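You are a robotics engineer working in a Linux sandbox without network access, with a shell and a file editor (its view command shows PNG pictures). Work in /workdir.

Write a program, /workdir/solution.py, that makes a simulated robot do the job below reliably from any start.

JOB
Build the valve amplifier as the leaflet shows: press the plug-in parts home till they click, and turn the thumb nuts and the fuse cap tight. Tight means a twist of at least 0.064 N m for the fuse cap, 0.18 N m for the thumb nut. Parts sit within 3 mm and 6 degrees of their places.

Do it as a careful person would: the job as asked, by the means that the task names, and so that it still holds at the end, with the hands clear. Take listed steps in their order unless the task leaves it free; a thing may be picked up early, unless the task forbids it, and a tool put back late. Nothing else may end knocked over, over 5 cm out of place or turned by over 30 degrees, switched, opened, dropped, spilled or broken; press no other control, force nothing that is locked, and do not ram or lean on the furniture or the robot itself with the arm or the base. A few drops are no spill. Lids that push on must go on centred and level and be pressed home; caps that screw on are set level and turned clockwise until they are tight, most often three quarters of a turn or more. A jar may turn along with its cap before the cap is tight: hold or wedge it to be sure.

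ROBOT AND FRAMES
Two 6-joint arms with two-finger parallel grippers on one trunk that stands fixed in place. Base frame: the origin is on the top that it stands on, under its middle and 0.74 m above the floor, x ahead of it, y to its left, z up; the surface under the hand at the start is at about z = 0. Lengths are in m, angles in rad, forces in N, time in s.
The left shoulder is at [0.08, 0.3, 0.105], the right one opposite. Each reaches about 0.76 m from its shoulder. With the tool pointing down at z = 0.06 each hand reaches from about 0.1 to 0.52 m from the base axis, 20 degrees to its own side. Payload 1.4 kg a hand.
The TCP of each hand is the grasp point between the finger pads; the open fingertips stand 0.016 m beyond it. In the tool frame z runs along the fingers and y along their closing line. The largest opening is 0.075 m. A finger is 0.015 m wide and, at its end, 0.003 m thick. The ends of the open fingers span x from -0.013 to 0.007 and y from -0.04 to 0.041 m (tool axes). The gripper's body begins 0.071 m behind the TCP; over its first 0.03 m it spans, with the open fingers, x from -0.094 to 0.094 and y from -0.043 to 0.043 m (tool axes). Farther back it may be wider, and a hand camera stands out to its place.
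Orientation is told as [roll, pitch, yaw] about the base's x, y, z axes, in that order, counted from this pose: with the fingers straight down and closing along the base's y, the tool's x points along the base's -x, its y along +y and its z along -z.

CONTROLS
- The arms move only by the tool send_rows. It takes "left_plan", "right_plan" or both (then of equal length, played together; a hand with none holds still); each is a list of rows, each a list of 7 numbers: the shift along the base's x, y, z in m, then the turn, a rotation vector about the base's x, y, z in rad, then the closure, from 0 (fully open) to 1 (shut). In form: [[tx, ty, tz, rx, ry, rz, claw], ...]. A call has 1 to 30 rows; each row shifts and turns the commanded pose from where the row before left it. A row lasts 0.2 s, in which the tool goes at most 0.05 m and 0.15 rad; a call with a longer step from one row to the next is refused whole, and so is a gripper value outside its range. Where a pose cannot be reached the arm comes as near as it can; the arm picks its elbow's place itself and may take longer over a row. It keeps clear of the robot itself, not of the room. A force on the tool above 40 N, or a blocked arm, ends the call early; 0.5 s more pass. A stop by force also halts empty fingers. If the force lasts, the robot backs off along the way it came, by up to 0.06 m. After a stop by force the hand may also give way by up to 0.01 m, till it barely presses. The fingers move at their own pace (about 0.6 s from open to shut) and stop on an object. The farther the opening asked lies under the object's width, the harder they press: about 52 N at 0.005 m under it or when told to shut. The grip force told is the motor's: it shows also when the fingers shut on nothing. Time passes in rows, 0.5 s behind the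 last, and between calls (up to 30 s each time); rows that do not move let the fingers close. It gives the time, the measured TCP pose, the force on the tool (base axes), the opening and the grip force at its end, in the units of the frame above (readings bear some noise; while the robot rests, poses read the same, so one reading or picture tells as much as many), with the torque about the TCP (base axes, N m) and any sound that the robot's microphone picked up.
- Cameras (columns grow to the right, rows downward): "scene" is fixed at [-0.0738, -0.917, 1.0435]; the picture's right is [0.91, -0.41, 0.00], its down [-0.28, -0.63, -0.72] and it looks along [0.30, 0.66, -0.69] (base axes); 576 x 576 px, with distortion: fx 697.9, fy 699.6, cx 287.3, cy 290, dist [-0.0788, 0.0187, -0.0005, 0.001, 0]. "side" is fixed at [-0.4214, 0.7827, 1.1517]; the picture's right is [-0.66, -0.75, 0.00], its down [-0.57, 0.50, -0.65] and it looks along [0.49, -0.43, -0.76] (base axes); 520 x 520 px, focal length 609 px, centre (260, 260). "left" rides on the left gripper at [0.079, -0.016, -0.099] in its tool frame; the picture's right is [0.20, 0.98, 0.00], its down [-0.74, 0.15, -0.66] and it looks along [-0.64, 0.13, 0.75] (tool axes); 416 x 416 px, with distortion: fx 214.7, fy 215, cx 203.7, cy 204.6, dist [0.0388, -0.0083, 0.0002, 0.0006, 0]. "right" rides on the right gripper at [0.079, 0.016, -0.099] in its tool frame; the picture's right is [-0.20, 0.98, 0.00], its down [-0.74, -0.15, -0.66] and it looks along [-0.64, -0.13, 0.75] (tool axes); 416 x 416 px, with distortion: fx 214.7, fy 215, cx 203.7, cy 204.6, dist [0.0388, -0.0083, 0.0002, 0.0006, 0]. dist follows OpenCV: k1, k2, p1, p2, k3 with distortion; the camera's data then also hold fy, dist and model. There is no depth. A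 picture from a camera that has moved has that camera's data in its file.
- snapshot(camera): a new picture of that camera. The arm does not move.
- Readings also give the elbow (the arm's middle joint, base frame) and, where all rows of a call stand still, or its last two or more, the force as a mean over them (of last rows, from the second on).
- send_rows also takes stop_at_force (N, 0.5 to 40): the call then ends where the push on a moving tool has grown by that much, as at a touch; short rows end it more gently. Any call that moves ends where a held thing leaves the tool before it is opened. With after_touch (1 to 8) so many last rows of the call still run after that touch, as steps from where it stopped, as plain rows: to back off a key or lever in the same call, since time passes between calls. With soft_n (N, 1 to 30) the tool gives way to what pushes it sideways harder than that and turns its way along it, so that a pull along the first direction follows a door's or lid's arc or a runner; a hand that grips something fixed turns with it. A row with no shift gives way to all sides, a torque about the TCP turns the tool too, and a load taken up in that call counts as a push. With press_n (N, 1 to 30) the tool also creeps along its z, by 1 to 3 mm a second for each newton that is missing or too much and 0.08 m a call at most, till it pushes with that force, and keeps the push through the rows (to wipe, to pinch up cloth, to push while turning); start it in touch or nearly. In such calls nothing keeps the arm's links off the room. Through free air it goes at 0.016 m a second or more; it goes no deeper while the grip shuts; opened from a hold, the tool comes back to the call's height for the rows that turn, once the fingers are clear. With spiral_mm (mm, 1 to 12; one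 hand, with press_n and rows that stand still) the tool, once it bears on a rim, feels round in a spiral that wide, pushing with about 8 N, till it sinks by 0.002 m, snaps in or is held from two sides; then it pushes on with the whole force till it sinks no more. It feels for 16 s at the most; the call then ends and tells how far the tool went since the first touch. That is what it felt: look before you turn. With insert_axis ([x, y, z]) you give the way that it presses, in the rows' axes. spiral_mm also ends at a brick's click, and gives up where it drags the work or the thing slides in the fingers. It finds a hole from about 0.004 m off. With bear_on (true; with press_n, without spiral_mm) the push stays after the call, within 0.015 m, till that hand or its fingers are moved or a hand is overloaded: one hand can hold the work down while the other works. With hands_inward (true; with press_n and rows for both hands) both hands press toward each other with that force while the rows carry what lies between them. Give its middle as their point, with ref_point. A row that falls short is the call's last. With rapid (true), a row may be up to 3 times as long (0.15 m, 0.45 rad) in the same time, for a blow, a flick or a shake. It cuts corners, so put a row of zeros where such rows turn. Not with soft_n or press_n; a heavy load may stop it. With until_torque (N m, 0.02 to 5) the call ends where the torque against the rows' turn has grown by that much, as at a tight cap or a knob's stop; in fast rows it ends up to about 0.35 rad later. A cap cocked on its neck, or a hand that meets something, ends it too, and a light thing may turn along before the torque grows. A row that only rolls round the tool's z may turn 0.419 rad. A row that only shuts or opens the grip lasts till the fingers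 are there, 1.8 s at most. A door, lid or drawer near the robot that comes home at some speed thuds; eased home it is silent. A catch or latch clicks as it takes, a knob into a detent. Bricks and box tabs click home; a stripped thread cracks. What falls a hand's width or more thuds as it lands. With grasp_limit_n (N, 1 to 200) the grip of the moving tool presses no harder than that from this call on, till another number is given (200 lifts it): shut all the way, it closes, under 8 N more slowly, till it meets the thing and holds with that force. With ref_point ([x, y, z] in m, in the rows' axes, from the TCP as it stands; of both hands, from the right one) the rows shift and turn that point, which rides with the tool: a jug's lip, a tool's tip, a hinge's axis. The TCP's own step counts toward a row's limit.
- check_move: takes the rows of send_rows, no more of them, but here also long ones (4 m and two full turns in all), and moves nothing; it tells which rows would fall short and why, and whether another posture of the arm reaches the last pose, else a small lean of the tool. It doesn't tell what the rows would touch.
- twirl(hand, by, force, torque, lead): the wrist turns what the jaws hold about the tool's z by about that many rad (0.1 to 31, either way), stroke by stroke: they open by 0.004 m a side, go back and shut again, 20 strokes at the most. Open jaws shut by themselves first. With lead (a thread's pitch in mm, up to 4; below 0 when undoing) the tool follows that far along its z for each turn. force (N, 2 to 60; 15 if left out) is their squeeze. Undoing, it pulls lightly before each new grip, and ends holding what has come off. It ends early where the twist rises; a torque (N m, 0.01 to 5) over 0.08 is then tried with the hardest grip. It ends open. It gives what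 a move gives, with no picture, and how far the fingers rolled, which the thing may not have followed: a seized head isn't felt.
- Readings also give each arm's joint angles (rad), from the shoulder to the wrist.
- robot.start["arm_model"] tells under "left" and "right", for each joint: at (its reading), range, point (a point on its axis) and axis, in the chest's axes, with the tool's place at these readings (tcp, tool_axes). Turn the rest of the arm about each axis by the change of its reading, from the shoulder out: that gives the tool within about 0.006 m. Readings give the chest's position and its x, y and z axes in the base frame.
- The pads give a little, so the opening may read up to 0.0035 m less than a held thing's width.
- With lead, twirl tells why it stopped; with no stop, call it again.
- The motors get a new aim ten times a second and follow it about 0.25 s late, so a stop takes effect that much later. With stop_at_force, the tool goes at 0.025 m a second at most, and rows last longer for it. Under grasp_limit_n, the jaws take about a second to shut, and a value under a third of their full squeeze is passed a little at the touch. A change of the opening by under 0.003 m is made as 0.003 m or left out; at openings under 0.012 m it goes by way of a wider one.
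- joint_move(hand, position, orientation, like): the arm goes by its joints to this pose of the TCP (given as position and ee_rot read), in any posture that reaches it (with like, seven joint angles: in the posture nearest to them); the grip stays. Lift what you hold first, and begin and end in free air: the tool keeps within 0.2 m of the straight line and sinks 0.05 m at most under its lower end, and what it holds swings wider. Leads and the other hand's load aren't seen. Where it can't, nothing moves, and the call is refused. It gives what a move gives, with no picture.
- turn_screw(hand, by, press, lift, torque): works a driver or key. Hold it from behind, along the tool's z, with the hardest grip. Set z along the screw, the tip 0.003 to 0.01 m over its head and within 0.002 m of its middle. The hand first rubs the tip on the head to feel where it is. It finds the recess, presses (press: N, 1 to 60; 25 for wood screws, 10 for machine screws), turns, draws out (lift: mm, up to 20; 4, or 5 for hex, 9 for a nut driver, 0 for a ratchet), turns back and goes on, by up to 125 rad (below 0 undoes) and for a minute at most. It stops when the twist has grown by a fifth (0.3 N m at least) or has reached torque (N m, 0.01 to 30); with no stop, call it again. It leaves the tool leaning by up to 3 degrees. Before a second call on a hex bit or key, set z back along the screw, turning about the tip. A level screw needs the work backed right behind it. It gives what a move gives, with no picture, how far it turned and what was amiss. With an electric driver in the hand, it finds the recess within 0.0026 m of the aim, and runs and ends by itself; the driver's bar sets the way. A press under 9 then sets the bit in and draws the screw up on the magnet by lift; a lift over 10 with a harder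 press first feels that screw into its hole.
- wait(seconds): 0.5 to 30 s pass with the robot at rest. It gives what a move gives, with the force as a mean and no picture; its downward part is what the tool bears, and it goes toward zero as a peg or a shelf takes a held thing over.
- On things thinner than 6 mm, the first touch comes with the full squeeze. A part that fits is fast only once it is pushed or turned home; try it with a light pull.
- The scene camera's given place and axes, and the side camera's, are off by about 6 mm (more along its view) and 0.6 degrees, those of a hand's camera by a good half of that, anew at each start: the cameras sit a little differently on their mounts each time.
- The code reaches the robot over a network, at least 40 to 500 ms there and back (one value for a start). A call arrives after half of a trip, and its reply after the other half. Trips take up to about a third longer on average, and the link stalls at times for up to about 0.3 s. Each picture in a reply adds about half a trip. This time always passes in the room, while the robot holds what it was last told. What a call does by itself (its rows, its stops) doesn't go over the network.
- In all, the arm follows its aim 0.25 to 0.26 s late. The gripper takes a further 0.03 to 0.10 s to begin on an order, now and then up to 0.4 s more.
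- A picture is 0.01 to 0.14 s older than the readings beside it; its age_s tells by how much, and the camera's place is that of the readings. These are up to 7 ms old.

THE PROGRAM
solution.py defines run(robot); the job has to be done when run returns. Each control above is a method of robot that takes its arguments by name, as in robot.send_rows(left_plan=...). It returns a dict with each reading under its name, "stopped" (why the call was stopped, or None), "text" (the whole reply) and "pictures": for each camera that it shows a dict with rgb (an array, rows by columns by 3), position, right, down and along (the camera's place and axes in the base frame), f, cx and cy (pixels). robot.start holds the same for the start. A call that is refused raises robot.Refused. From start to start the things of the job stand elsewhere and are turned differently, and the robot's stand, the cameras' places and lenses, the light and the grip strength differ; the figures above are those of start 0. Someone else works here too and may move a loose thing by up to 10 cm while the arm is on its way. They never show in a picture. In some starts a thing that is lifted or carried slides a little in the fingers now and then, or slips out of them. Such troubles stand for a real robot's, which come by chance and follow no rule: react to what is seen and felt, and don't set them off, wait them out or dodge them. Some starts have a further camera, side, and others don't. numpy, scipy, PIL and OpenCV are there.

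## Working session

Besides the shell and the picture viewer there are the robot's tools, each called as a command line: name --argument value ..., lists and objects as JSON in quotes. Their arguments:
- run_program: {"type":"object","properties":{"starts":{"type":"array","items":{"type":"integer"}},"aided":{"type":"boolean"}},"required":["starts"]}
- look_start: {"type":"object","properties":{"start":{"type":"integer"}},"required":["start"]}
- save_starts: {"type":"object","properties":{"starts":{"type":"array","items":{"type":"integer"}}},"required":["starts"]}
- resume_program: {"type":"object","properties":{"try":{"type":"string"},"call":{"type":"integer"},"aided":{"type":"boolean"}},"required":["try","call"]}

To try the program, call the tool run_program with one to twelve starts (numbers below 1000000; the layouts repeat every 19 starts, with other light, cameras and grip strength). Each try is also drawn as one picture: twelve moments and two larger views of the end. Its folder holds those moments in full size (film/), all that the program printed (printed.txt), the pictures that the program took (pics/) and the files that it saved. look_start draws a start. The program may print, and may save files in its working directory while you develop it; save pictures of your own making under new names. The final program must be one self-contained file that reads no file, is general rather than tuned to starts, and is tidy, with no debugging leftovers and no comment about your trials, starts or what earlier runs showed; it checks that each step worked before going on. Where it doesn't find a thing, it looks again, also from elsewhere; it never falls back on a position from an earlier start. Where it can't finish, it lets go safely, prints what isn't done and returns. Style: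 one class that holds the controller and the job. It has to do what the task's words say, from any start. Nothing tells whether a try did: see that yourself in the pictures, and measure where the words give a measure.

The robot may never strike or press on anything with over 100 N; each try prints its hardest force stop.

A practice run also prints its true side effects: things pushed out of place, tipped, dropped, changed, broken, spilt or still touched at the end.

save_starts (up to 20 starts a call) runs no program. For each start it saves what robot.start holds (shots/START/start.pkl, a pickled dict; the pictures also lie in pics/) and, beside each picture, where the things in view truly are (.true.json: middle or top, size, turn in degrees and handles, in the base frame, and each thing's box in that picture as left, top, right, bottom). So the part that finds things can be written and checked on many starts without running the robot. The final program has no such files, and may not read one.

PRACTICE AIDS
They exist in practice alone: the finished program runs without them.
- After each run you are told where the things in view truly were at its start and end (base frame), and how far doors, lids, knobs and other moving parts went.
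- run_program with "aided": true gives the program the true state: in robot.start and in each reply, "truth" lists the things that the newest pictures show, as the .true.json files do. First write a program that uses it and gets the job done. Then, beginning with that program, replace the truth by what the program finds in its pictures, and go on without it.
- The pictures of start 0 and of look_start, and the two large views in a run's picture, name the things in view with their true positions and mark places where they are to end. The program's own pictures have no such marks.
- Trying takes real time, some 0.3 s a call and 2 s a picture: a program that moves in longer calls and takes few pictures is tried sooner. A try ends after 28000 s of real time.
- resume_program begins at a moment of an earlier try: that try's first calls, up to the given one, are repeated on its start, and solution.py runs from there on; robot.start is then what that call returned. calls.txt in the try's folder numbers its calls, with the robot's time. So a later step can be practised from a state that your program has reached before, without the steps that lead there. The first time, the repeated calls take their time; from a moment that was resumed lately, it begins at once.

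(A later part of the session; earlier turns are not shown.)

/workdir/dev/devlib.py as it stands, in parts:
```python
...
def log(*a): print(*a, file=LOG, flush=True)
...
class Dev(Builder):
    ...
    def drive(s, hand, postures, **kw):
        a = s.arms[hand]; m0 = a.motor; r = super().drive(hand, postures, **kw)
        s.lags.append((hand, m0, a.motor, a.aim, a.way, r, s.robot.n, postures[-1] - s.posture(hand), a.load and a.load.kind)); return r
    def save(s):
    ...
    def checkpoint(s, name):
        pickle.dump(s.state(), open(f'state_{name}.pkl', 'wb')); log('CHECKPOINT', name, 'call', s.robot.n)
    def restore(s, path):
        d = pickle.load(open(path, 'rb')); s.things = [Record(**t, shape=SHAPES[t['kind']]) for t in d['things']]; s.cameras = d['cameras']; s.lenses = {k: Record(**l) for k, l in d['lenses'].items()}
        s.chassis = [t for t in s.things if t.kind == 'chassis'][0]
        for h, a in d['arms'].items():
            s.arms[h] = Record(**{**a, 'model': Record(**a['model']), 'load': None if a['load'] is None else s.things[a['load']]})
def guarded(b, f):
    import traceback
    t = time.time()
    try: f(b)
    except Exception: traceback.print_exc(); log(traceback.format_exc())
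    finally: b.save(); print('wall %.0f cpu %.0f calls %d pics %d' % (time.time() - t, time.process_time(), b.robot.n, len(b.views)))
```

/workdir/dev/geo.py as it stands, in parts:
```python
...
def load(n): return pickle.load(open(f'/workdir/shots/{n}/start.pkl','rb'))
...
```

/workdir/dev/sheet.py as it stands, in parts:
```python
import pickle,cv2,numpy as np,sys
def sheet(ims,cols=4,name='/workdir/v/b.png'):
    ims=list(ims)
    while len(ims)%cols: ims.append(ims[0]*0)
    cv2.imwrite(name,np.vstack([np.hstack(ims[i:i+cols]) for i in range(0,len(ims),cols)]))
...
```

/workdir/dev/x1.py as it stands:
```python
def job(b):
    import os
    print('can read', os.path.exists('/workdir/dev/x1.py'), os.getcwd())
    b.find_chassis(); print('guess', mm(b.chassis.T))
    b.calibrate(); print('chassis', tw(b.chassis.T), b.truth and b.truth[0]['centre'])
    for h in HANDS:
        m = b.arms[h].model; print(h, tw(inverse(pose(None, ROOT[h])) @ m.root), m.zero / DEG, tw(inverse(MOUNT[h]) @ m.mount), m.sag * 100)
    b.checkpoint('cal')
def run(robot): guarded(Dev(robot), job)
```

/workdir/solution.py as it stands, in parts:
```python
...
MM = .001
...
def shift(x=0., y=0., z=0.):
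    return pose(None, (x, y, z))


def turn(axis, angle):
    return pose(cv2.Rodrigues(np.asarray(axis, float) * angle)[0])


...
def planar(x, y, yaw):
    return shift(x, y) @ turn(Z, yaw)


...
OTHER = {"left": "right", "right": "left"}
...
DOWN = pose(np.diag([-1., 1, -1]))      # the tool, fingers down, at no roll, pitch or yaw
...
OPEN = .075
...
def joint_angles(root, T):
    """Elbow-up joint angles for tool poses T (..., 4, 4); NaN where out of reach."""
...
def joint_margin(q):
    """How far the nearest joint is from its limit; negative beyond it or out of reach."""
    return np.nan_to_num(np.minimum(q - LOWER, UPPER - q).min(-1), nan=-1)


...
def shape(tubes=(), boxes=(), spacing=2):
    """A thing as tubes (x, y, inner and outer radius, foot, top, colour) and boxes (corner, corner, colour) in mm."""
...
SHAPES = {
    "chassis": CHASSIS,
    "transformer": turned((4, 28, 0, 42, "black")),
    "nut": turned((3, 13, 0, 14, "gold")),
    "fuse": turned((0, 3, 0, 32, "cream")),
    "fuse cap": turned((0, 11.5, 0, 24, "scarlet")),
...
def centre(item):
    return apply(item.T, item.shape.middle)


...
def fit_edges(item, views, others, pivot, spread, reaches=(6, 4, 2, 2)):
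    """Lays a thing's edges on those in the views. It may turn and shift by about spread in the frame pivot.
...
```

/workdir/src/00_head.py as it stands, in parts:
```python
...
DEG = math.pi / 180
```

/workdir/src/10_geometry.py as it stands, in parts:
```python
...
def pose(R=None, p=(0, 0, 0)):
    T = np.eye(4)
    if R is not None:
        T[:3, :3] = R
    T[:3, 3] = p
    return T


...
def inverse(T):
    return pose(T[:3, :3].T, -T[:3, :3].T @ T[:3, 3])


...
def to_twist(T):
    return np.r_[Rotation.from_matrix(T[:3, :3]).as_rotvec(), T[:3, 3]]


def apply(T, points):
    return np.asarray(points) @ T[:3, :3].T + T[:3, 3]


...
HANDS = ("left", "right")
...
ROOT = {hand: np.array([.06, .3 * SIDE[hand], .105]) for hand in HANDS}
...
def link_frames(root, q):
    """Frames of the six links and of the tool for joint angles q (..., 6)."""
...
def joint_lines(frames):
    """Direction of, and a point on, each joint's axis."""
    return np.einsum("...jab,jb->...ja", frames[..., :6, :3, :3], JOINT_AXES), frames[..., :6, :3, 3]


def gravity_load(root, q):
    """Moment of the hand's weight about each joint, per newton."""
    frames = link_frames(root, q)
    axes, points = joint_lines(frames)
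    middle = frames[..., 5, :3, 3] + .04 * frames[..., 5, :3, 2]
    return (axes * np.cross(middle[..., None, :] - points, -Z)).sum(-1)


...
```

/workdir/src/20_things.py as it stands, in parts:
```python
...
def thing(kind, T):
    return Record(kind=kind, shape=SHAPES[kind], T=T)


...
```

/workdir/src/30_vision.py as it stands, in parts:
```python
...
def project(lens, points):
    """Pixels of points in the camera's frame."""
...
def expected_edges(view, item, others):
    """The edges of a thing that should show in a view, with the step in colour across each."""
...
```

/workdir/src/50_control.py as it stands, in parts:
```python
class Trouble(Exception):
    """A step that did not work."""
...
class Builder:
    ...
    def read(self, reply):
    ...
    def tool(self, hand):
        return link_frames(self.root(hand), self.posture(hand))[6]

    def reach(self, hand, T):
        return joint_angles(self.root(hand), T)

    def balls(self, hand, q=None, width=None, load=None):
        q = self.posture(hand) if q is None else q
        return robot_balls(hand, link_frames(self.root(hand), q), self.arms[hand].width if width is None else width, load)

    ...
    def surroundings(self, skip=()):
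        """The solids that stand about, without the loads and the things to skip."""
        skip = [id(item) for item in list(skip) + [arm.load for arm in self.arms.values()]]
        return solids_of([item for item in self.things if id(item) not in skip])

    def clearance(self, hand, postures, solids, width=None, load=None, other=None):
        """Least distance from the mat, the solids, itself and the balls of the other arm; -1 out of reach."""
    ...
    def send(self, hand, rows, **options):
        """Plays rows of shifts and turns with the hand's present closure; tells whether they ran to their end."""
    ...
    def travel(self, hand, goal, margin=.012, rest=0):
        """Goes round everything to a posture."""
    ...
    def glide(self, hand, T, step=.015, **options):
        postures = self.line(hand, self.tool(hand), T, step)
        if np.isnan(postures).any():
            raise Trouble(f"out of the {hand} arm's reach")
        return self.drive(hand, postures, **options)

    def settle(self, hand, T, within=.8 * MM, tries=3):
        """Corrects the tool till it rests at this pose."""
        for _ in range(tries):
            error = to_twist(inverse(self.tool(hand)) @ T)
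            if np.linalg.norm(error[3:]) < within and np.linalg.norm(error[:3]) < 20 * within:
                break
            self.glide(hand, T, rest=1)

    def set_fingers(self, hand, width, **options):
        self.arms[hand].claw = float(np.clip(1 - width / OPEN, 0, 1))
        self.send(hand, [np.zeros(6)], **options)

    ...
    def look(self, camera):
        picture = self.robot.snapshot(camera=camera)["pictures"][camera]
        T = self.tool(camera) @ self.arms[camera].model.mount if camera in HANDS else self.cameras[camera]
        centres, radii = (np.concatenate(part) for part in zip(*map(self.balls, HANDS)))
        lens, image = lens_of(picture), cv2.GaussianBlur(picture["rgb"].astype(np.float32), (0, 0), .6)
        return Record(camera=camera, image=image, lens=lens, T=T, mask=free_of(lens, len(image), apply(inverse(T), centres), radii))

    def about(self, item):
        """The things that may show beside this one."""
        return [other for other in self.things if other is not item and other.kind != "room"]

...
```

```bash
cd /workdir; cat > dev/use.py <<'E'
import sys,time,pickle,json,glob
exec(''.join(open(f).read() for f in sorted(glob.glob('/workdir/src/*.py'))))
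np.set_printoptions(precision=1, suppress=True, linewidth=200)
def mm(T): return (np.asarray(T)[:3, 3] * 1e3).round(1)
def tw(T): d = to_twist(T); return np.r_[d[:3] / DEG, d[3:] * 1e3].round(1)
def dev(run): return pickle.load(open(glob.glob(f'/workdir/runs/{run}*/dev.pkl')[0],'rb'))
def view_of(d):
    n=len(d['rgb']); return Record(camera=d['camera'],image=cv2.GaussianBlur(d['rgb'].astype(np.float32),(0,0),.6),lens=Record(**d['lens']),T=d['T'],mask=np.unpackbits(d['mask']).reshape(n,n))
def things_of(d): return [thing(k,T) for k,T in d['things']]
def sheet(ims,cols=4,name='/workdir/v/b.png'):
    ims=list(ims); cols=min(cols,len(ims))
    while len(ims)%cols: ims.append(ims[0]*0)
    cv2.imwrite(name,np.vstack([np.hstack(ims[i:i+cols]) for i in range(0,len(ims),cols)])[...,::-1])
def lab(im,t):
    im=np.ascontiguousarray(im); cv2.putText(im,str(t),(4,16),0,.5,(255,255,0),1); return im
def crop(d,at,half=50,size=400,things=(),gam=.8,text=None):
    """zoom on a world point, with the things' edges"""
    v=view_of(d); c=project(v.lens,apply(inverse(v.T),at)) if len(at)==3 else np.array(at,float); k=size/2/half
    M=np.array([[k,0,size/2-k*c[0]],[0,k,size/2-k*c[1]]]); im=cv2.warpAffine((255*(d['rgb']/255.)**gam).astype(np.uint8),M,(size,size),flags=cv2.INTER_CUBIC)
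    for t in things:
        e=expected_edges(v,t,[o for o in things if o is not t])
        if e:
            for p in e.pixels@M[:,:2].T+M[:,2]: cv2.circle(im,(int(round(p[0])),int(round(p[1]))),1,(0,255,0),-1)
    return lab(im,text if text is not None else f"{d['n']} {d['tag']}")
E
cat > dev/t4.py <<'E'
from use import *
for n in (2,5,16,17):
    D=dev(f'006_start{n}')
    for h in HANDS:
        L=[l for l in D['lags'] if l[0]==h][1:-1]
        m0,m1,aim,way=[np.array([l[k] for l in L]) for k in (1,2,3,4)]
        lag=(aim-m1)*way*1e3; G=gravity_load(pose(None,ROOT[h]),m1)
        print(n,h,'mean',lag.mean(0),'sd',lag.std(0),'bias',((aim-m1)*1e3).mean(0))
        if n==16: print(np.c_[lag,way[:,1:3],G[:,1:4]*100,m1[:,1:3]])
E
cd dev; python3 t4.py; cat ../runs/006_start16/calls_log.txt | sed -n 4,8p
```

```text
2 left mean [ 1.3  1.3  2.8  9.1  9.1 10.7] sd [2.6 1.8 2.1 4.6 2.4 2.7] bias [ 0.1 -0.3  1.7 -1.6  2.6  2. ]
2 right mean [ 1.7  3.6  0.8  6.2 10.2  9.4] sd [1.9 3.5 5.2 4.1 2.7 3.4] bias [ 0.4  0.  -2.6  0.8  2.7 -1.3]
5 left mean [-0.9  4.   2.1 11.4  9.6 10.5] sd [2.7 2.5 3.  5.2 2.7 4.7] bias [-1.9  0.2  0.1 -2.5 -1.4 -5.6]
5 right mean [ 2.1 -0.1  1.4  9.  11.2 10.5] sd [4.  3.4 2.8 3.6 3.5 3.5] bias [ 0.1  2.  -1.5 -1.8 -0.2  0.7]
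16 left mean [-0.3  3.4  0.9 10.2  8.6  9.1] sd [2.7 4.2 5.1 6.7 3.8 3.1] bias [ 2.1  1.  -0.9 -0.6 -0.6 -0.4]
[[-4.5  7.8 -8.9  1.5 11.9 13.3  1.   1.  29.2 29.6  4.7 -0.   1.7]
 [-4.  -1.3 -5.1 19.   6.5  9.1 -1.   1.  13.8 29.7  8.3 -0.6  1.9]
 [ 4.4  1.1  3.4 15.1 14.5  4.8  1.  -1.  25.5 26.   0.9 -0.   1.7]
 [-1.9  9.3  5.5  0.6 10.3 10.4  1.  -1.  43.7 27.8  4.2  0.6  0.8]
 [-0.6  5.1  8.3 21.4  5.6  7.4 -1.   1.  26.1 34.1  9.1 -0.3  2.2]
 [ 0.6 -5.8 -4.2  6.1  8.6 14.   1.  -1.  22.7 29.9  4.8 -0.3  2.2]
 [-0.   4.4  2.9  7.9  6.  12.5  1.  -1.  30.6 26.1  1.2  0.2  1.5]
 [ 2.9  5.   1.5 10.5  3.1  7.3  1.  -1.  36.8 27.1  2.5  0.4  1.2]
 [-1.5  3.9  0.8  6.2 14.3  4.9 -1.   1.  34.9 27.   2.   0.3  1.4]
 [ 2.1  4.6  4.6 13.6  5.3  7.8 -1.   1.  32.9 28.1  3.3  0.2  1.5]]
16 right mean [-1.1  3.   2.6  5.7 11.5  8.3] sd [3.9 3.5 7.5 4.8 2.5 5.1] bias [-1.9  1.8 -4.9  1.3  2.6 -2.2]
[[-8.2  1.6 -3.7 11.7 14.8  2.1  1.   1.  20.5 28.   4.5 -0.3  1.7]
 [-1.1  1.6  0.6  7.5  8.9 12.1 -1.   1.  11.7 26.8  2.5 -0.6  2.2]
 [-0.2 11.9 19.2 -3.6 11.5  4.1  1.  -1.  32.7 27.9  3.7  0.2  1.3]
 [-2.7 -1.3 -6.1  2.4  6.6 13.3 -1.   1.  12.  28.   5.1 -0.7  2. ]
 [-4.   1.  -0.3 11.4 12.4  7.7  1.   1.  19.3 22.9 -1.9 -0.1  2.1]
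 [ 2.1  6.3 13.5  0.4 10.8  6.4  1.  -1.  29.7 30.4  5.3 -0.   1.7]
 [ 4.6  1.3 -3.2  3.7 13.3 12.1 -1.   1.  18.5 33.1  8.  -0.6  2.3]
 [ 2.   1.1  1.4  4.5 15.1  6.8 -1.  -1.  12.  26.7  3.1 -0.6  2. ]
 [-5.6  3.1  3.4  9.6 10.  17.7 -1.  -1.  10.4 26.8  4.8 -0.7  2. ]
 [ 2.6  3.3  0.9  9.1 11.9  0.7  1.   1.  24.5 26.9  1.9 -0.1  1.8]]
17 left mean [ 0.   1.5  1.9  9.  12.3 10. ] sd [3.8 3.3 2.9 5.4 2.9 6.1] bias [ 1.5  1.7  2.6 -2.7 -3.6  1.7]
17 right mean [ 2.7  0.3  1.2 11.3 12.4 10.4] sd [2.2 3.1 4.9 3.4 3.8 4.1] bias [ 1.9  0.6  1.1 -2.1  1.8  6.3]
4 t=10.2 send_rows {'left_plan': 20} None []
5 t=None snapshot {'camera': 'left'} None 
6 t=13.7 send_rows {'left_plan': 12} None []
7 t=None snapshot {'camera': 'left'} None 
8 t=19.8 send_rows {'left_plan': 25} None []
```

```bash
cd /workdir/dev; cat > t4.py <<'E'
from use import *
for n in (16,17):
    D=dev(f'006_start{n}')
    for h in HANDS:
        L=[l for l in D['lags'] if l[0]==h]
        m0,m1,aim,way=[np.array([l[k] for l in L]) for k in (1,2,3,4)]
        R=pose(None,ROOT[h]); A=link_frames(R,aim-way*[1.5e-3,2e-3,2e-3,9e-3,10e-3,10e-3])[:,6]; M=link_frames(R,m1)[:,6]
        e=np.array([np.r_[Rotation.from_matrix(m[:3,:3]@a[:3,:3].T).as_rotvec()*1e3,(m[:3,3]-a[:3,3])*1e3] for a,m in zip(A,M)])
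        print(n,h); print(np.c_[e,(m1-aim)*1e3,(m1-m0)].round(1)[:8])
E
python3 t4.py
```

```text
16 left
[[  1.6  14.5   6.   -3.6  -0.8  -1.8  -5.2  -2.    1.6  21.4   2.8 -11.6   0.5  -0.8   0.3  -0.2   0.    0. ]
 [ -0.   -1.   -2.5  -2.   -1.   -1.2  -4.5  -7.8   8.9   1.5  11.9 -13.3  -1.1   0.3   0.1  -0.2  -0.5   1.4]
 [ -6.   -3.   -2.3  -0.5  -1.2  -0.4  -4.   -1.3   5.1 -19.   -6.5   9.1  -0.8  -0.6   0.2   0.    0.7  -1.8]
 [  4.    1.1   1.1   0.8  -0.2  -1.2  -4.4  -1.1   3.4 -15.1  14.5   4.8   1.7   0.6  -0.2   0.3  -1.   -1.3]
 [-12.2  -2.   -3.2  -1.5  -1.3   3.   -1.9  -9.3   5.5   0.6 -10.3 -10.4  -1.7   0.7  -0.9  -0.1   1.5   0.4]
 [  8.6   3.9  -2.9  -0.1   0.5  -0.6   0.6   5.1  -8.3  21.4   5.6  -7.4   0.2  -1.    1.4  -1.   -0.6   2.3]
 [  1.2   1.7  -2.5   1.   -0.4  -0.1  -0.6   5.8  -4.2  -6.1   8.6  14.    0.7   0.   -0.1   0.5  -0.7  -2.2]
 [  3.4  -2.    1.   -0.4   0.6   0.2  -0.   -4.4   2.9  -7.9  -6.  -12.5  -0.3   0.4  -0.7   0.6   0.1   2.8]]
16 right
[[ -6.2  16.5 -10.5  -2.9  -2.7  -0.9  -3.2   6.7  -7.2  20.8  -3.8   5.3  -0.5  -0.8   0.3  -0.2  -0.   -0. ]
 [ -3.9   3.6   0.7  -1.3   1.3  -1.7   8.2  -1.6   3.7 -11.7 -14.8  -2.1   1.1   0.1   0.2   0.1   0.2   0.2]
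 [ -1.   -0.8   1.   -0.3  -0.1  -0.3   1.1   1.6  -0.6  -7.5   8.9  12.1   1.   -0.3   0.4   0.1  -1.   -1.8]
 [  0.6  -8.9   2.4  -0.1  -1.   -0.7  -0.2 -11.9  19.2  -3.6 -11.5   4.1  -1.2   0.8  -0.8  -0.1   1.4  -0.1]
 [ -0.   -4.   -0.2   0.3  -0.5  -1.2  -2.7  -1.3   6.1   2.4  -6.6 -13.3  -0.9  -0.8   0.7  -0.    0.    0.5]
 [ -1.7   3.2   4.3  -0.5   1.   -1.1   4.   -1.    0.3 -11.4 -12.4  -7.7   0.1   0.5   0.1   0.1   0.2   2.4]
 [ -0.6  -0.6   2.7  -0.3  -0.7  -1.8  -2.1  -6.3  13.5   0.4  10.8   6.4   1.2   0.1  -0.4  -0.4  -1.2  -0.3]
 [ -1.   -0.1  -0.6  -0.2   0.4  -1.3   4.6   1.3   3.2   3.7 -13.3  12.1  -0.4  -0.6   0.5  -0.3   1.   -0.7]]
17 left
[[  8.6  14.3  13.8  -3.1   1.3  -1.1  -5.4   0.9  -1.2  17.7  12.6 -13.5   0.5  -0.8   0.3  -0.2   0.    0. ]
 [  0.1  -0.3   0.5  -0.3  -1.2   0.6  -6.7   1.   -3.5 -11.   13.3 -19.   -0.7  -0.1   0.3   0.2  -0.5   0.6]
 [  1.5   4.   -1.2  -0.1   0.7   0.3   5.6   1.1  -5.8  15.9 -15.9  -8.2  -1.   -0.2   0.4  -0.6   0.8   1.1]
 [  2.4  -2.4  -2.3  -0.2   0.    0.4  -1.2  -0.2  -0.8  -6.6  -7.5  11.4  -0.2   0.1  -0.5   0.5   0.1  -2.8]
 [ -0.1  -8.2   3.9   1.2   0.4   1.3  -0.6  -5.9   0.7   5.8  13.9   7.    0.9   0.8  -0.4   0.1  -0.9  -0.6]
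 [ -0.4   2.6   2.2  -0.3   0.1   0.1   1.9   0.9  -0.6   7.9   8.7 -13.4  -0.2  -0.4   0.5  -0.4  -0.4   2.4]
 [  2.9  -2.1  -0.6  -1.    0.3   0.4  -1.5  -3.9  -1.5  -5.6  13.   10.1   0.7  -0.2   0.4   0.3  -0.   -1.3]
 [  2.2   2.6  -4.   -1.9   0.3   1.1  -0.4  -0.5  -3.5  21.4 -11.   12.3  -0.5  -0.2  -0.   -0.7   0.3  -0.9]]
17 right
[[ -0.9  12.4  -7.1  -3.2  -0.6  -0.9  -1.3   1.8  -3.9  21.5   2.1   8.6  -0.5  -0.8   0.3  -0.2  -0.   -0. ]
 [ -5.1  -0.9   2.9   0.2  -1.2  -0.3  -4.9   1.3  -1.7  13.1  10.6   2.7   1.5  -0.3   0.5  -0.1   0.   -0.9]
 [ -8.4   1.4  -2.4   0.4  -0.7  -0.2   1.9  -0.5  -2.5  -5.4 -18.4  -7.4  -0.8   0.4  -0.2   0.3   0.8   1.3]
 [  3.5   4.8   1.4   0.2   1.    1.5  -4.    3.  -10.8  14.1  16.6 -10.5   1.2   0.6  -0.8  -0.2  -1.1   0.7]
 [ -0.4  -7.8  -3.4   1.1  -1.    0.9   0.2  -8.    7.6 -15.3 -15.4  11.2  -0.7   0.2  -0.1   0.2   1.1  -2.7]
 [  5.4   3.6   2.    0.1   0.3   0.5  -3.9  -1.7  -2.4   6.3  14.9 -14.7   0.7  -0.7   0.9  -0.1  -1.2   0.3]
 [ -1.5   2.    2.8  -0.4  -0.4  -0.3  -2.4   0.9  -1.5  10.5  -6.3 -11.9   0.   -0.4   0.3  -0.5   0.    1.7]
 [  4.1  -4.1   0.3   0.    0.1   0.2   3.4  -2.3   6.1 -14.5 -11.9  -9.7  -0.4  -0.2  -0.4   0.5   0.5   0.7]]
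```

```bash
cd /workdir; sed -i 's/^FRICTION = .*/FRICTION = np.array([1.5, 2, 2, 9, 10, 10]) * 1e-3      # how far each joint trails its command/' src/50_control.py
cat > dev/xlib.py <<'E'
NAMES={'ceramic fuse':'fuse','output transformer':'transformer','valve guard':'guard','rectifier valve':'rectifier','screening can':'can','fluted knob':'knob','thumb nut':'nut'}
def truth_things(b,start):
    tr=json.load(open(f'/workdir/shots/{start}/pics/000_scene.true.json'))['things']; c=tr[0]
    F=b.chassis.T@inverse(planar(*c['centre'][:2],c['yaw']*DEG)); b.F=F; out=[]
    for t in tr[1:]:
        k=NAMES.get(t['name'],t['name']); s=SHAPES[k]
        T=pose(None,t['centre'])@turn(Z,t['yaw']*DEG)
        if t['tilt']>45: T=T@turn(Y,np.pi/2)
        out.append(thing(k,F@T@shift(*-s.middle)))
    return out
def truth_of(b,kind,near):
    L=[t for t in (b.truth or []) if NAMES.get(t['name'],t['name'])==kind]
    if not L: return None
    t=min(L,key=lambda t:np.linalg.norm(apply(b.F,t['centre'])-near)); c=b.truth[0]
    C=inverse(planar(*c['centre'][:2],c['yaw']*DEG)) if 'chassis' in c['name'] else inverse(b.chassis.T)@b.F
    return 'truth in chassis',apply(C,t['centre'])*1e3,'world',apply(b.F,t['centre'])*1e3,'tilt',t['tilt'],'yaw',t['yaw'],t.get('foot_top_z')
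def rolls(T,h,n=24,tilts=(0,)):
    return np.array([T@turn(Z,a)@shift(z=h)@turn(Y,t*DEG)@DOWN for t in tilts for a in np.arange(n)*2*np.pi/n])
def choose(b,hand,poses,lift,width,skip,rollpref=0):
    steps=np.array([[shift(z=z)@T for z in np.linspace(.005,lift,4)] for T in poses]); q=b.reach(hand,steps)
    gap=b.clearance(hand,q,b.surroundings(skip),width,None,b.balls(OTHER[hand])).min(1)
    sc=np.minimum(gap,.012)+.004*np.minimum(joint_margin(q).min(1),.2)-.001*abs(np.nan_to_num(q[:,0,5])-rollpref)
    k=int(np.argmax(sc))
    if gap[k]<.001: raise Trouble('no grasp')
    return poses[k]
def st(b,hand,tag,T=None):
    a=b.arms[hand]; r=b.reply
    log(tag,'n',b.robot.n,'tool',mm(inverse(b.chassis.T)@b.tool(hand)) if T is None else ('err',tw(inverse(T)@b.tool(hand))),'F',a.force,'M',np.round(a.torque*100),'w %.1f'%(a.width*1e3),'g',r[hand+'_grip_force'],r['stopped'] or '',
        [l for l in r['text'].split('\n') if not l.startswith(('left','right','chest','t:'))] or '')
def pick_up(b,hand,it,h,force,lift=.06,w=None):
    b.tag='pick '+it.kind; w=w or min(OPEN,2*it.shape.half[0]+.025)
    G=choose(b,hand,rolls(it.T,h),lift,w,[it]); b.arms[hand].claw=1-w/OPEN
    b.travel(hand,b.reach(hand,shift(z=lift)@G),rest=2); v=b.look(hand)
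    f=fit_edges(it,[v],b.about(it),it.T,[0,0,0,.005,.005,.001],(10,6,3,2)); log('fit',it.kind,tw(f.motion),'%.2f'%f.share,f.count)
    G=f.T@inverse(it.T)@G; it.T=f.T
    b.glide(hand,G,rest=1); st(b,hand,'at',G); b.settle(hand,G); st(b,hand,'settled',G); b.look(hand)
    b.set_fingers(hand,0,grasp_limit_n=force); st(b,hand,'shut',G); a=b.arms[hand]; a.load=it; a.grip=inverse(b.tool(hand))@it.T; log('grip',tw(a.grip@inverse(DOWN@shift(z=-h))))
    a.grip=DOWN@shift(z=-h); b.glide(hand,shift(z=lift)@G,rest=2); st(b,hand,'lifted'); in_hand(b,hand)
def in_hand(b,hand,v=None):
    a=b.arms[hand]; v=v or b.look(hand); T=b.tool(hand)
    f=fit_edges(a.load,[v],b.about(a.load),T,[.01,.03,0,.002,.001,.001],(8,5,3,2)); log('in hand',tw(f.motion),'%.2f'%f.share,f.count,'model',apply(inverse(b.chassis.T),centre(a.load))*1e3,'world',centre(a.load)*1e3,truth_of(b,a.load.kind,centre(a.load)))
    return f
def sight(b,hand):
    v=b.look(hand); f=fit_edges(b.chassis,[v],b.about(b.chassis),v.T,[.01]*3+[.002]*3,(5,3,2,2)); a=b.arms[hand]
    M=b.chassis.T@inverse(f.T); T=b.tool(hand); log('sight',tw(inverse(T)@M@T),'%.2f'%f.share,f.count); a.trim=M@a.trim; v.T=M@v.T; b.read(b.reply); return v
def hover(b,hand,S,up,rollpref=0):
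    a=b.arms[hand]; it=a.load; b.tag='place '+it.kind; h=a.grip[2,3]
    G=choose(b,hand,rolls(S,h),up,a.width+.012,[it],rollpref); b.travel(hand,b.reach(hand,shift(z=up+.004)@G)); b.glide(hand,shift(z=up)@G,rest=2)
    in_hand(b,hand,sight(b,hand)); b.settle(hand,shift(z=up)@G); st(b,hand,'hover',shift(z=up)@G); return G
def let_go(b,hand,up=.035):
    a=b.arms[hand]; it=a.load; b.set_fingers(hand,min(OPEN,a.width+.014)); a.load=None; st(b,hand,'opened')
    T=shift(z=up)@b.tool(hand); b.glide(hand,T,rest=2); st(b,hand,'away',T); b.look(hand); log(truth_of(b,it.kind,centre(it))); a.trim=np.eye(4)
def find(b,kind,k=0): return [t for t in b.things if t.kind==kind][k]
def spot(b,x,y,z): return b.chassis.T@shift(x*MM,y*MM,z*MM)
E
cat > dev/x2.py <<'E'
def job(b):
    b.restore('/workdir/runs/006_start16/state_cal.pkl'); b.things+=truth_things(b,16); h='right'; a=b.arms[h]
    b.things.append(thing('leaflet',shift(.58,-.07,0)@turn(Y,.4)))
    T0=pose(DOWN[:3,:3],(.3,-.25,.15)); b.travel(h,b.reach(h,T0),rest=2)
    for d in ([0,0,-1],[1,0,0],[-1,0,0]):
        out=[]
        for k in range(6):
            p=b.tool(h)[:3,3]; b.send(h,[np.r_[np.array(d)*.001,0,0,0],np.zeros(6)]); out.append((b.tool(h)[:3,3]-p)*1e3)
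        log(d,*out)
    a.aim=joint_angles(pose(None,ROOT[h]),shift(z=-.006)@link_frames(pose(None,ROOT[h]),a.aim)[6])
    it=find(b,'transformer',1); pick_up(b,h,it,.034,40); G=hover(b,h,spot(b,118.4,75.6,53),.056)
    for z in (48,40,20,2,-2):
        T=shift(z=z*MM)@G; b.glide(h,T,step=.006,rest=1); st(b,h,f'down {z}',T)
        if b.tool(h)[2,3]-T[2,3]>.004: break
    let_go(b,h); b.checkpoint('tr')
    it=find(b,'nut',0); pick_up(b,h,it,.019,20); G=hover(b,h,spot(b,118.4,75.6,95),.016,-1.); b.checkpoint('nut')
    for z in (11,8,6):
        T=shift(z=z*MM)@G; b.glide(h,T,step=.003,rest=1); st(b,h,f'down {z}',T)
    b.look(h)
    for k in range(3):
        b.reply=b.read(b.robot.twirl(hand=h,by=9.,lead=1.5,torque=.25)); st(b,h,'twirl',G); log(b.arms[h].motor); b.look(h); log(truth_of(b,'nut',centre(it)))
def run(robot): guarded(Dev(robot), job)
E
cat > build.sh <<'E'
#!/bin/bash
# usage: build.sh [experiment files]
cd /workdir
if [ -z "$1" ]; then cat src/*.py > solution.py; else cat src/*.py dev/devlib.py "$@" > solution.py; fi
python3 -c "import ast;ast.parse(open('/workdir/solution.py').read())" && wc -l solution.py
E
./build.sh dev/xlib.py dev/x2.py; tail -2 runs/006_start16/calls.txt
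```

```text
1038 solution.py
44 91.0 s snapshot
45 93.8 s send_rows
```

resume_program --try "006_start16" --call 45 --aided true

```text
start 16: the program ran to its end; ended at 148 s after 49 calls; force stops 1, the hardest at 54 N; side effects: none; picture: runs/007_start16/film.png
truly, at the start (base frame, m): amplifier chassis middle [0.32, -0.07, 0.055], turned -90.0 degrees; output transformer middle [0.49, -0.052, 0.021], turned 141.0 degrees; output transformer middle [0.357, -0.348, 0.021], turned -149.0 degrees; valve guard middle [0.299, -0.487, 0.017], turned -2.0 degrees; rectifier valve middle [0.563, 0.187, 0.015], turned 36.0 degrees; fuse cap middle [0.473, -0.336, 0.012], turned -5.0 degrees; input valve middle [0.286, 0.122, 0.011], turned -26.0 degrees; output valve middle [0.506, 0.06, 0.011], turned -174.0 degrees; screening can middle [0.085, 0.066, 0.013], turned 81.0 degrees; capacitor middle [0.547, 0.323, 0.018], turned 151.0 degrees; fluted knob middle [0.46, -0.554, 0.01], turned 18.0 degrees; thumb nut middle [0.436, -0.41, 0.007], turned -96.0 degrees; thumb nut middle [0.529, -0.34, 0.007], turned 152.0 degrees; input valve middle [0.443, 0.329, 0.011], turned 43.0 degrees; output valve middle [0.163, 0.283, 0.011], turned 133.0 degrees; screening can middle [0.255, 0.249, 0.013], turned -44.0 degrees
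truly, at the end (base frame, m): amplifier chassis middle [0.32, -0.07, 0.055], turned -90.0 degrees; output transformer middle [0.49, -0.052, 0.021], turned 141.0 degrees; output transformer middle [0.418, -0.276, 0.021], turned -124.0 degrees; valve guard middle [0.329, -0.462, 0.016], turned 14.0 degrees; rectifier valve middle [0.563, 0.187, 0.015], turned 36.0 degrees; fuse cap middle [0.473, -0.336, 0.012], turned -5.0 degrees; input valve middle [0.286, 0.122, 0.011], turned -26.0 degrees; output valve middle [0.506, 0.06, 0.011], turned -174.0 degrees; screening can middle [0.085, 0.066, 0.013], turned 81.0 degrees; capacitor middle [0.547, 0.323, 0.018], turned 151.0 degrees; fluted knob middle [0.46, -0.554, 0.01], turned 18.0 degrees; thumb nut middle [0.443, -0.393, 0.007], turned -94.0 degrees; thumb nut middle [0.529, -0.34, 0.007], turned 152.0 degrees; input valve middle [0.443, 0.329, 0.011], turned 43.0 degrees; output valve middle [0.163, 0.283, 0.011], turned 133.0 degrees; screening can middle [0.255, 0.249, 0.013], turned -44.0 degrees
Traceback (most recent call last):
  File "solution.py", line 960, in guarded
    try: f(b)
         ~^^^
  File "solution.py", line 1032, in job
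    it=find(b,'nut',0); pick_up(b,h,it,.019,20); G=hover(b,h,spot(b,118.4,75.6,95),.016,-1.); b.checkpoint('nut')
                                                   ~~~~~^^^^^^^^^^^^^^^^^^^^^^^^^^^^^^^^^^^^
  File "solution.py", line 1010, in hover
    G=choose(b,hand,rolls(S,h),up,a.width+.012,[it],rollpref); b.travel(hand,b.reach(hand,shift(z=up+.004)@G)); b.glide(hand,shift(z=up)@G,rest=2)
  File "solution.py", line 986, in choose
    if gap[k]<.001: raise Trouble('no grasp')
                    ^^^^^^^^^^^^^^^^^^^^^^^^^
<run_path>.Trouble: no grasp
wall 42 cpu 1 calls 49 pics 8
```

```bash
cd /workdir; cut -c1-260 runs/007_start16/log.txt | head -32; grep -v 'None \[\]' runs/007_start16/calls_log.txt | grep -v snapshot | cut -c1-300
```

```text
[0, 0, -1] [-0.3  0.4 -1.2] [-0.9 -0.  -1.1] [-0.3 -0.1 -0.6] [ 0.2  0.4 -0.9] [-0.2 -0.5 -1. ] [ 0.2  0.4 -0.9]
[1, 0, 0] [ 0.4  0.3 -0.5] [0.5 0.2 0.2] [ 1.3  0.5 -0.8] [ 1.3 -0.5  0.2] [1.1 0.5 0.3] [ 0.8  0.2 -1.1]
[-1, 0, 0] [-0.1 -0.2  0.2] [-1.2  0.2 -0.4] [-1.1  0.1  0.4] [-0.5  0.4  0.1] [-1.3 -0.3 -0.2] [-1.4 -0.2  0.1]
fit transformer [ 0.  -0.  -0.  -0.8  1.4  0.2] 0.71 175
at n 22 tool ('err', array([-0. , -0.1,  0. ,  1. , -1. ,  0.7])) F [-0.3  0.4  2.9] M [-7.  6.  0.] w 74.9 g 0.0  
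settled n 25 tool ('err', array([ 0.4, -0.1, -0.1, -0.8, -0. , -1.5])) F [-1.9 -0.7 -3.1] M [ 4. -7.  5.] w 74.9 g 0.1  
shut n 27 tool ('err', array([ 0.4, -0.2,  0. , -1. , -0.6, -1.4])) F [-2.3  0.2  0.2] M [-1. -5.  4.] w 55.7 g 32.6  
grip [  0.    0.5 135.    1.    0.6   1.4]
lifted n 28 tool [277.5  41.1  90.4] F [ 1.3  0.2 -9.6] M [-9. -4. -1.] w 55.7 g 32.6  
in hand [-0.1 -0.3 -0.   1.1  0.   0.4] 0.71 127 model [277.4  41.1  77.4] world [ 357.9 -348.6   77.4] ('truth in chassis', array([276.,  41.,  75.]), 'world', array([ 357.7, -347.2,   75. ]), 'tilt', 1, 'yaw', -149.0, [0.054, 0.097])
sight [ 0.5 -0.6  0.3 -0.  -3.2 -2. ] 0.52 194
in hand [ 0.  -0.4  0.   1.1 -0.1  0.5] 0.73 129 model [138.2  94.4 131. ] world [ 411.4 -209.5  131. ] ('truth in chassis', array([138.,  95., 127.]), 'world', array([ 412. , -209.3,  127. ]), 'tilt', 7, 'yaw', -118.0, [0.102, 0.152])
hover n 35 tool ('err', array([  9.5,  -0.8,  -0.8,   3. , -27.5,   2. ])) F [ 9.4  0.8 -2.1] M [-5. -8.  6.] w 55.7 g 32.9  
down 48 n 36 tool ('err', array([  8.8,   0.7,  -0. ,   7.4, -25.6,  -6. ])) F [ -7.3  -9.9 -10.1] M [-30. -15.   2.] w 55.7 g 32.4  
opened n 37 tool [127.2  64.9 140.6] F [7.5 2.2 2.6] M [-1. -8.  6.] w 69.6 g 0.0  
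away n 38 tool ('err', array([-0. ,  2.2,  0. ,  9. ,  1.4, 40.9])) F [7.6 3.9 2.4] M [-1. -5.  7.] w 69.6 g 0.1  
('truth in chassis', array([206.,  98.,  21.]), 'world', array([ 414.9, -277.3,   21. ]), 'tilt', 0, 'yaw', -124.0, [0.0, 0.042])
CHECKPOINT tr call 39
fit nut [ 0.  -0.   0.   1.3  1.8 -0.3] 0.78 81
at n 42 tool ('err', array([ 14. ,   2.6,  -6.3,  13.4, -50.9,   2.8])) F [ 7.8  2.1 30. ] M [ 10. -13.   7.] w 50.6 g 0.6  
settled n 45 tool ('err', array([  8.8,   1.3,  -0. ,   7.1, -25.5,  -4.3])) F [ 1.7 -5.6 18.4] M [-65.  51.  13.] w 51.4 g 4.1  ['stops so far: 1, the hardest at 54 N']
shut n 47 tool ('err', array([  6.3,   0.4,   0.8,   3.9, -17.5,  -5. ])) F [-0.9 -5.5 23.4] M [-26.   4.  -2.] w 0.0 g 3.0  ['stops so far: 1, the hardest at 54 N']
grip [-5.6  3.8 74.1 -3.7 18.   3.1]
lifted n 48 tool [319.5 120.   70.2] F [-2.   0.  -1.3] M [-8.  3. -6.] w 0.0 g 0.0  ['stops so far: 1, the hardest at 54 N']
in hand [ 0.  -0.1  0.   0.1 -0.4 -0.1] 0.04 54 model [318.  120.   58.3] world [ 436.7 -389.4   58.3] ('truth in chassis', array([323., 123.,   7.]), 'world', array([ 439.6, -394.4,    7. ]), 'tilt', 0, 'yaw', -94.0, [0.0, 0.014])
Traceback (most recent call last):
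  File "solution.py", line 960, in guarded
    try: f(b)
         ~^^^
  File "solution.py", line 1032, in job
    it=find(b,'nut',0); pick_up(b,h,it,.019,20); G=hover(b,h,spot(b,118.4,75.6,95),.016,-1.); b.checkpoint('nut')
                                                   ~~~~~^^^^^^^^^^^^^^^^^^^^^^^^^^^^^^^^^^^^
43 t=137.7 send_rows {'right_plan': 6} stopped in row 3 (right hand): the force on the tool passed its limit at 54 N (the readings are from after the stop); the commanded pose is now the measured one ['stops so far: 1, the hardest at 54 N', 'stopped in row 3 (right hand): the force on the tool passe
44 t=139.3 send_rows {'right_plan': 5} None ['stops so far: 1, the hardest at 54 N']
45 t=140.7 send_rows {'right_plan': 4} None ['stops so far: 1, the hardest at 54 N']
47 t=145.6 send_rows {'right_plan': 1, 'grasp_limit_n': 20} None ['stops so far: 1, the hardest at 54 N']
48 t=147.4 send_rows {'right_plan': 6} None ['stops so far: 1, the hardest at 54 N']
```

```bash
cd /workdir/dev; cat > t4.py <<'E'
from use import *
np.set_printoptions(precision=3)
D=dev('007_start16')
for l in D['lags']: print(l[6],l[2],((l[2]-l[3])*1e3).round())
s=pickle.load(open('/workdir/shots/16/start.pkl','rb'))
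for h in HANDS: print([j['range'] for j in (s['arm_model'][h]['joints'] if 'joints' in s['arm_model'][h] else [])] or str(s['arm_model'][h])[:900])
E
python3 t4.py; grep -A3 '^3[0-5] ' ../runs/007_start16/calls_log.txt | cut -c1-200 | head -8
```

```text
1 [0.183 0.067 1.664 1.409 0.025 0.137] [ -6.  -6.   7.  -7.  -3. -15.]
20 [-0.162  0.271  1.653  1.209 -0.012  0.038] [ 3. -5. 12. -1.  5. 10.]
22 [-0.168  0.323  1.823  0.986 -0.005  0.035] [  0. -10.   7.   2. -10.   7.]
23 [-0.162  0.33   1.822  0.993 -0.003  0.043] [-2. -7. 10. -9. -8. -6.]
24 [-0.162  0.326  1.812  0.994 -0.009  0.033] [-2.  1.  8. -7.  8.  6.]
25 [-0.159  0.326  1.808  0.997 -0.014  0.04 ] [ 2.  1.  4. -4.  3. -8.]
28 [-0.162  0.286  1.638  1.207 -0.002  0.045] [ -2.  10.   8. -24.  -7.  -4.]
30 [ 0.312  0.501  1.127  1.451 -0.091 -0.021] [ -12.  -11.   35.  -85. -102.  -27.]
31 [ 0.316  0.5    1.126  1.453 -0.092 -0.024] [ -19.  -17.   44. -140. -198.  -51.]
33 [ 0.322  0.499  1.14   1.451 -0.119 -0.015] [ -25.  -36.   75. -204. -141.  -84.]
34 [ 0.326  0.487  1.164  1.443 -0.141  0.003] [ -26.  -66.  130. -277. -163.  -97.]
35 [ 0.33   0.488  1.169  1.481 -0.154  0.005] [ -23.  -96.  189. -311. -176. -109.]
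36 [ 0.328  0.496  1.16   1.508 -0.14   0.018] [ -25. -111.  196.   37. -328. -108.]
38 [ 0.332  0.483  1.209  1.526 -0.032  0.041] [ -21. -168.  260. -173. -219.  -86.]
40 [-0.311  0.599  1.226  1.203  0.003 -0.043] [ -21.  -54.   79. -122. -208.  -70.]
42 [-0.298  0.676  1.393  1.115 -0.255 -0.08 ] [ -13.  -65.   59. -122. -235. -126.]
43 [-0.293  0.658  1.394  1.109 -0.274 -0.073] [0. 0. 0. 0. 0. 0.]
44 [-0.296  0.689  1.326  1.173 -0.162 -0.028] [ -10.    1.   -4.   66. -165.  -64.]
45 [-0.286  0.681  1.333  1.154 -0.159  0.038] [  -9.   -2.   -0.  104. -161.  -61.]
48 [-0.279  0.679  1.149  1.338  0.11   0.022] [ -2.  13.  16. -10.  -2.  -3.]
{'at': [0.00419, 0.43145, 0.0, 1.27618, 1.42436, 1.56573, 0.01274], 'range': [[-2.58309, 3.01942], [-1.53589, 2.05949], [0.0, 0.0], [0.03491, 3.05433], [-1.53589, 1.53589], [0.03491, 3.10669], [-2.05949, 2.05949]], 'point': [[0.06, 0.3, -0.0409], [0.08, 0.2999, 0.0], [0.08, 0.2999, 0.0], [0.1904, 0.2994, 0.2398], [0.4413, 0.2984, 0.2659], [0.4815, 0.2982, 0.1923], [0.4423, 0.2982, 0.1566]], 'axis': [[0.0, 0.0, -1.0], [0.0042, 1.0, 0.0], [0.0, 0.0, 0.0], [0.0042, 1.0, 0.0], [0.0042, 1.0, 0.0], [0.9999, -0.0042, 0.0096], [-0.0095, 0.0052, 0.9999]], 'slides': [False, False, False, False, False, False, False], 'tcp': [0.3996, 0.2972, 0.0252], 'tool_axes': [[-0.9999, -0.0086, -0.0095], [-0.0085, 1.0, -0.0053], [0.0095, -0.0052, -0.9999]]}
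{'at': [0.00419, 0.43354, 0.0, 1.27182, 1.42925, 1.56312, 0.01065], 'range': [[-2.58309, 3.01942], [-1.53589, 2.05949], [0.0, 0.0], [0.03491, 3.05433], [-1.53589, 1.53589], [0.03491, 3.10669], [-2.05949, 2.05949]], 'point': [[0.06, -0.3, -0.0409], [0.08, -0.2999, 0.0], [0.08, -0.2999, 0.0], [0.1909, -0.2994, 0.2396], [0.4417, -0.2984, 0.2662], [0.4817, -0.2982, 0.1925], [0.4425, -0.2981, 0.1569]], 'axis': [[0.0, 0.0, 1.0], [-0.0043, 1.0, 0.0], [0.0, 0.0, 0.0], [-0.0043, 1.0, 0.0], [-0.0043, 1.0, 0.0], [-1.0, -0.0043, -0.007], [0.007, 0.0076, -0.9999]], 'slides': [False, False, False, False, False, False, False], 'tcp': [0.3994, -0.2968, 0.0256], 'tool_axes': [[-1.0, 0.0063, -0.007], [0.0063, 1.0, 0.0077], [0.007, 0.0076, -0.9999]]}
30 t=125.8 send_rows {'right_plan': 4} None []
31 t=126.6 send_rows {'right_plan': 4} None []
32 t=None snapshot {'camera': 'right'} None 
33 t=127.7 send_rows {'right_plan': 3} None []
34 t=128.5 send_rows {'right_plan': 3} None []
35 t=129.3 send_rows {'right_plan': 3} None []
36 t=130.7 send_rows {'right_plan': 8} None []
37 t=131.5 send_rows {'right_plan': 1} None []
```

```bash
cd /workdir; python3 - <<'E'
s=open('dev/devlib.py').read()
s=s.replace("a.load and a.load.kind)); return r","a.load and a.load.kind, a.force, a.torque)); return r")
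open('dev/devlib.py','w').write(s)
E
cd dev; cat > t4.py <<'E'
from use import *
np.set_printoptions(precision=2)
D=dev('007_start16'); W={35:([9.4,.8,-2.1],[-5,-8,6]),36:([-7.3,-9.9,-10.1],[-30,-15,2]),38:([7.6,3.9,2.4],[-1,-5,7]),42:([7.8,2.1,30],[10,-13,7]),45:([1.7,-5.6,18.4],[-65,51,13]),22:([-.3,.4,2.9],[-7,6,0]),28:([1.3,.2,-9.6],[-9,-4,-1])}
for l in D['lags']:
    if l[6] in W:
        f=link_frames(pose(None,ROOT['right']),l[2]); ax,pt=joint_lines(f); F,M=np.array(W[l[6]][0]),np.array(W[l[6]][1])/100
        tau=(ax*(np.cross(f[6,:3,3]-pt,F)+M)).sum(1); print(l[6],tau,((l[2]-l[3])*1e3).round())
E
python3 t4.py; python3 - <<'E'
import sys; sys.path.insert(0,'/workdir/dev')
from use import *
D=dev('007_start16'); V=D['views']
sheet([lab(v['rgb'].copy(),f"{v['n']} {v['tag']}") for v in V[:4]],4)
E
```

```text
22 [ 0.1  -0.74 -0.4   0.26 -0.02  0.01] [  0. -10.   7.   2. -10.   7.]
28 [ 0.11  2.65  1.62 -0.75 -0.03  0.03] [ -2.  10.   8. -24.  -7.  -4.]
35 [-0.51  0.94 -1.46 -2.33 -0.4  -0.13] [ -23.  -96.  189. -311. -176. -109.]
36 [-2.63  2.9   3.98  1.86 -1.26 -0.26] [ -25. -111.  196.   37. -328. -108.]
38 [ 0.5  -0.56 -2.24 -1.89  0.16 -0.  ] [ -21. -168.  260. -173. -219.  -86.]
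42 [  1.99 -11.37  -7.83  -0.07  -0.55  -0.22] [ -13.  -65.   59. -122. -235. -126.]
45 [-1.66 -6.64 -4.24  0.47 -2.03 -0.49] [  -9.   -2.   -0.  104. -161.  -61.]
```

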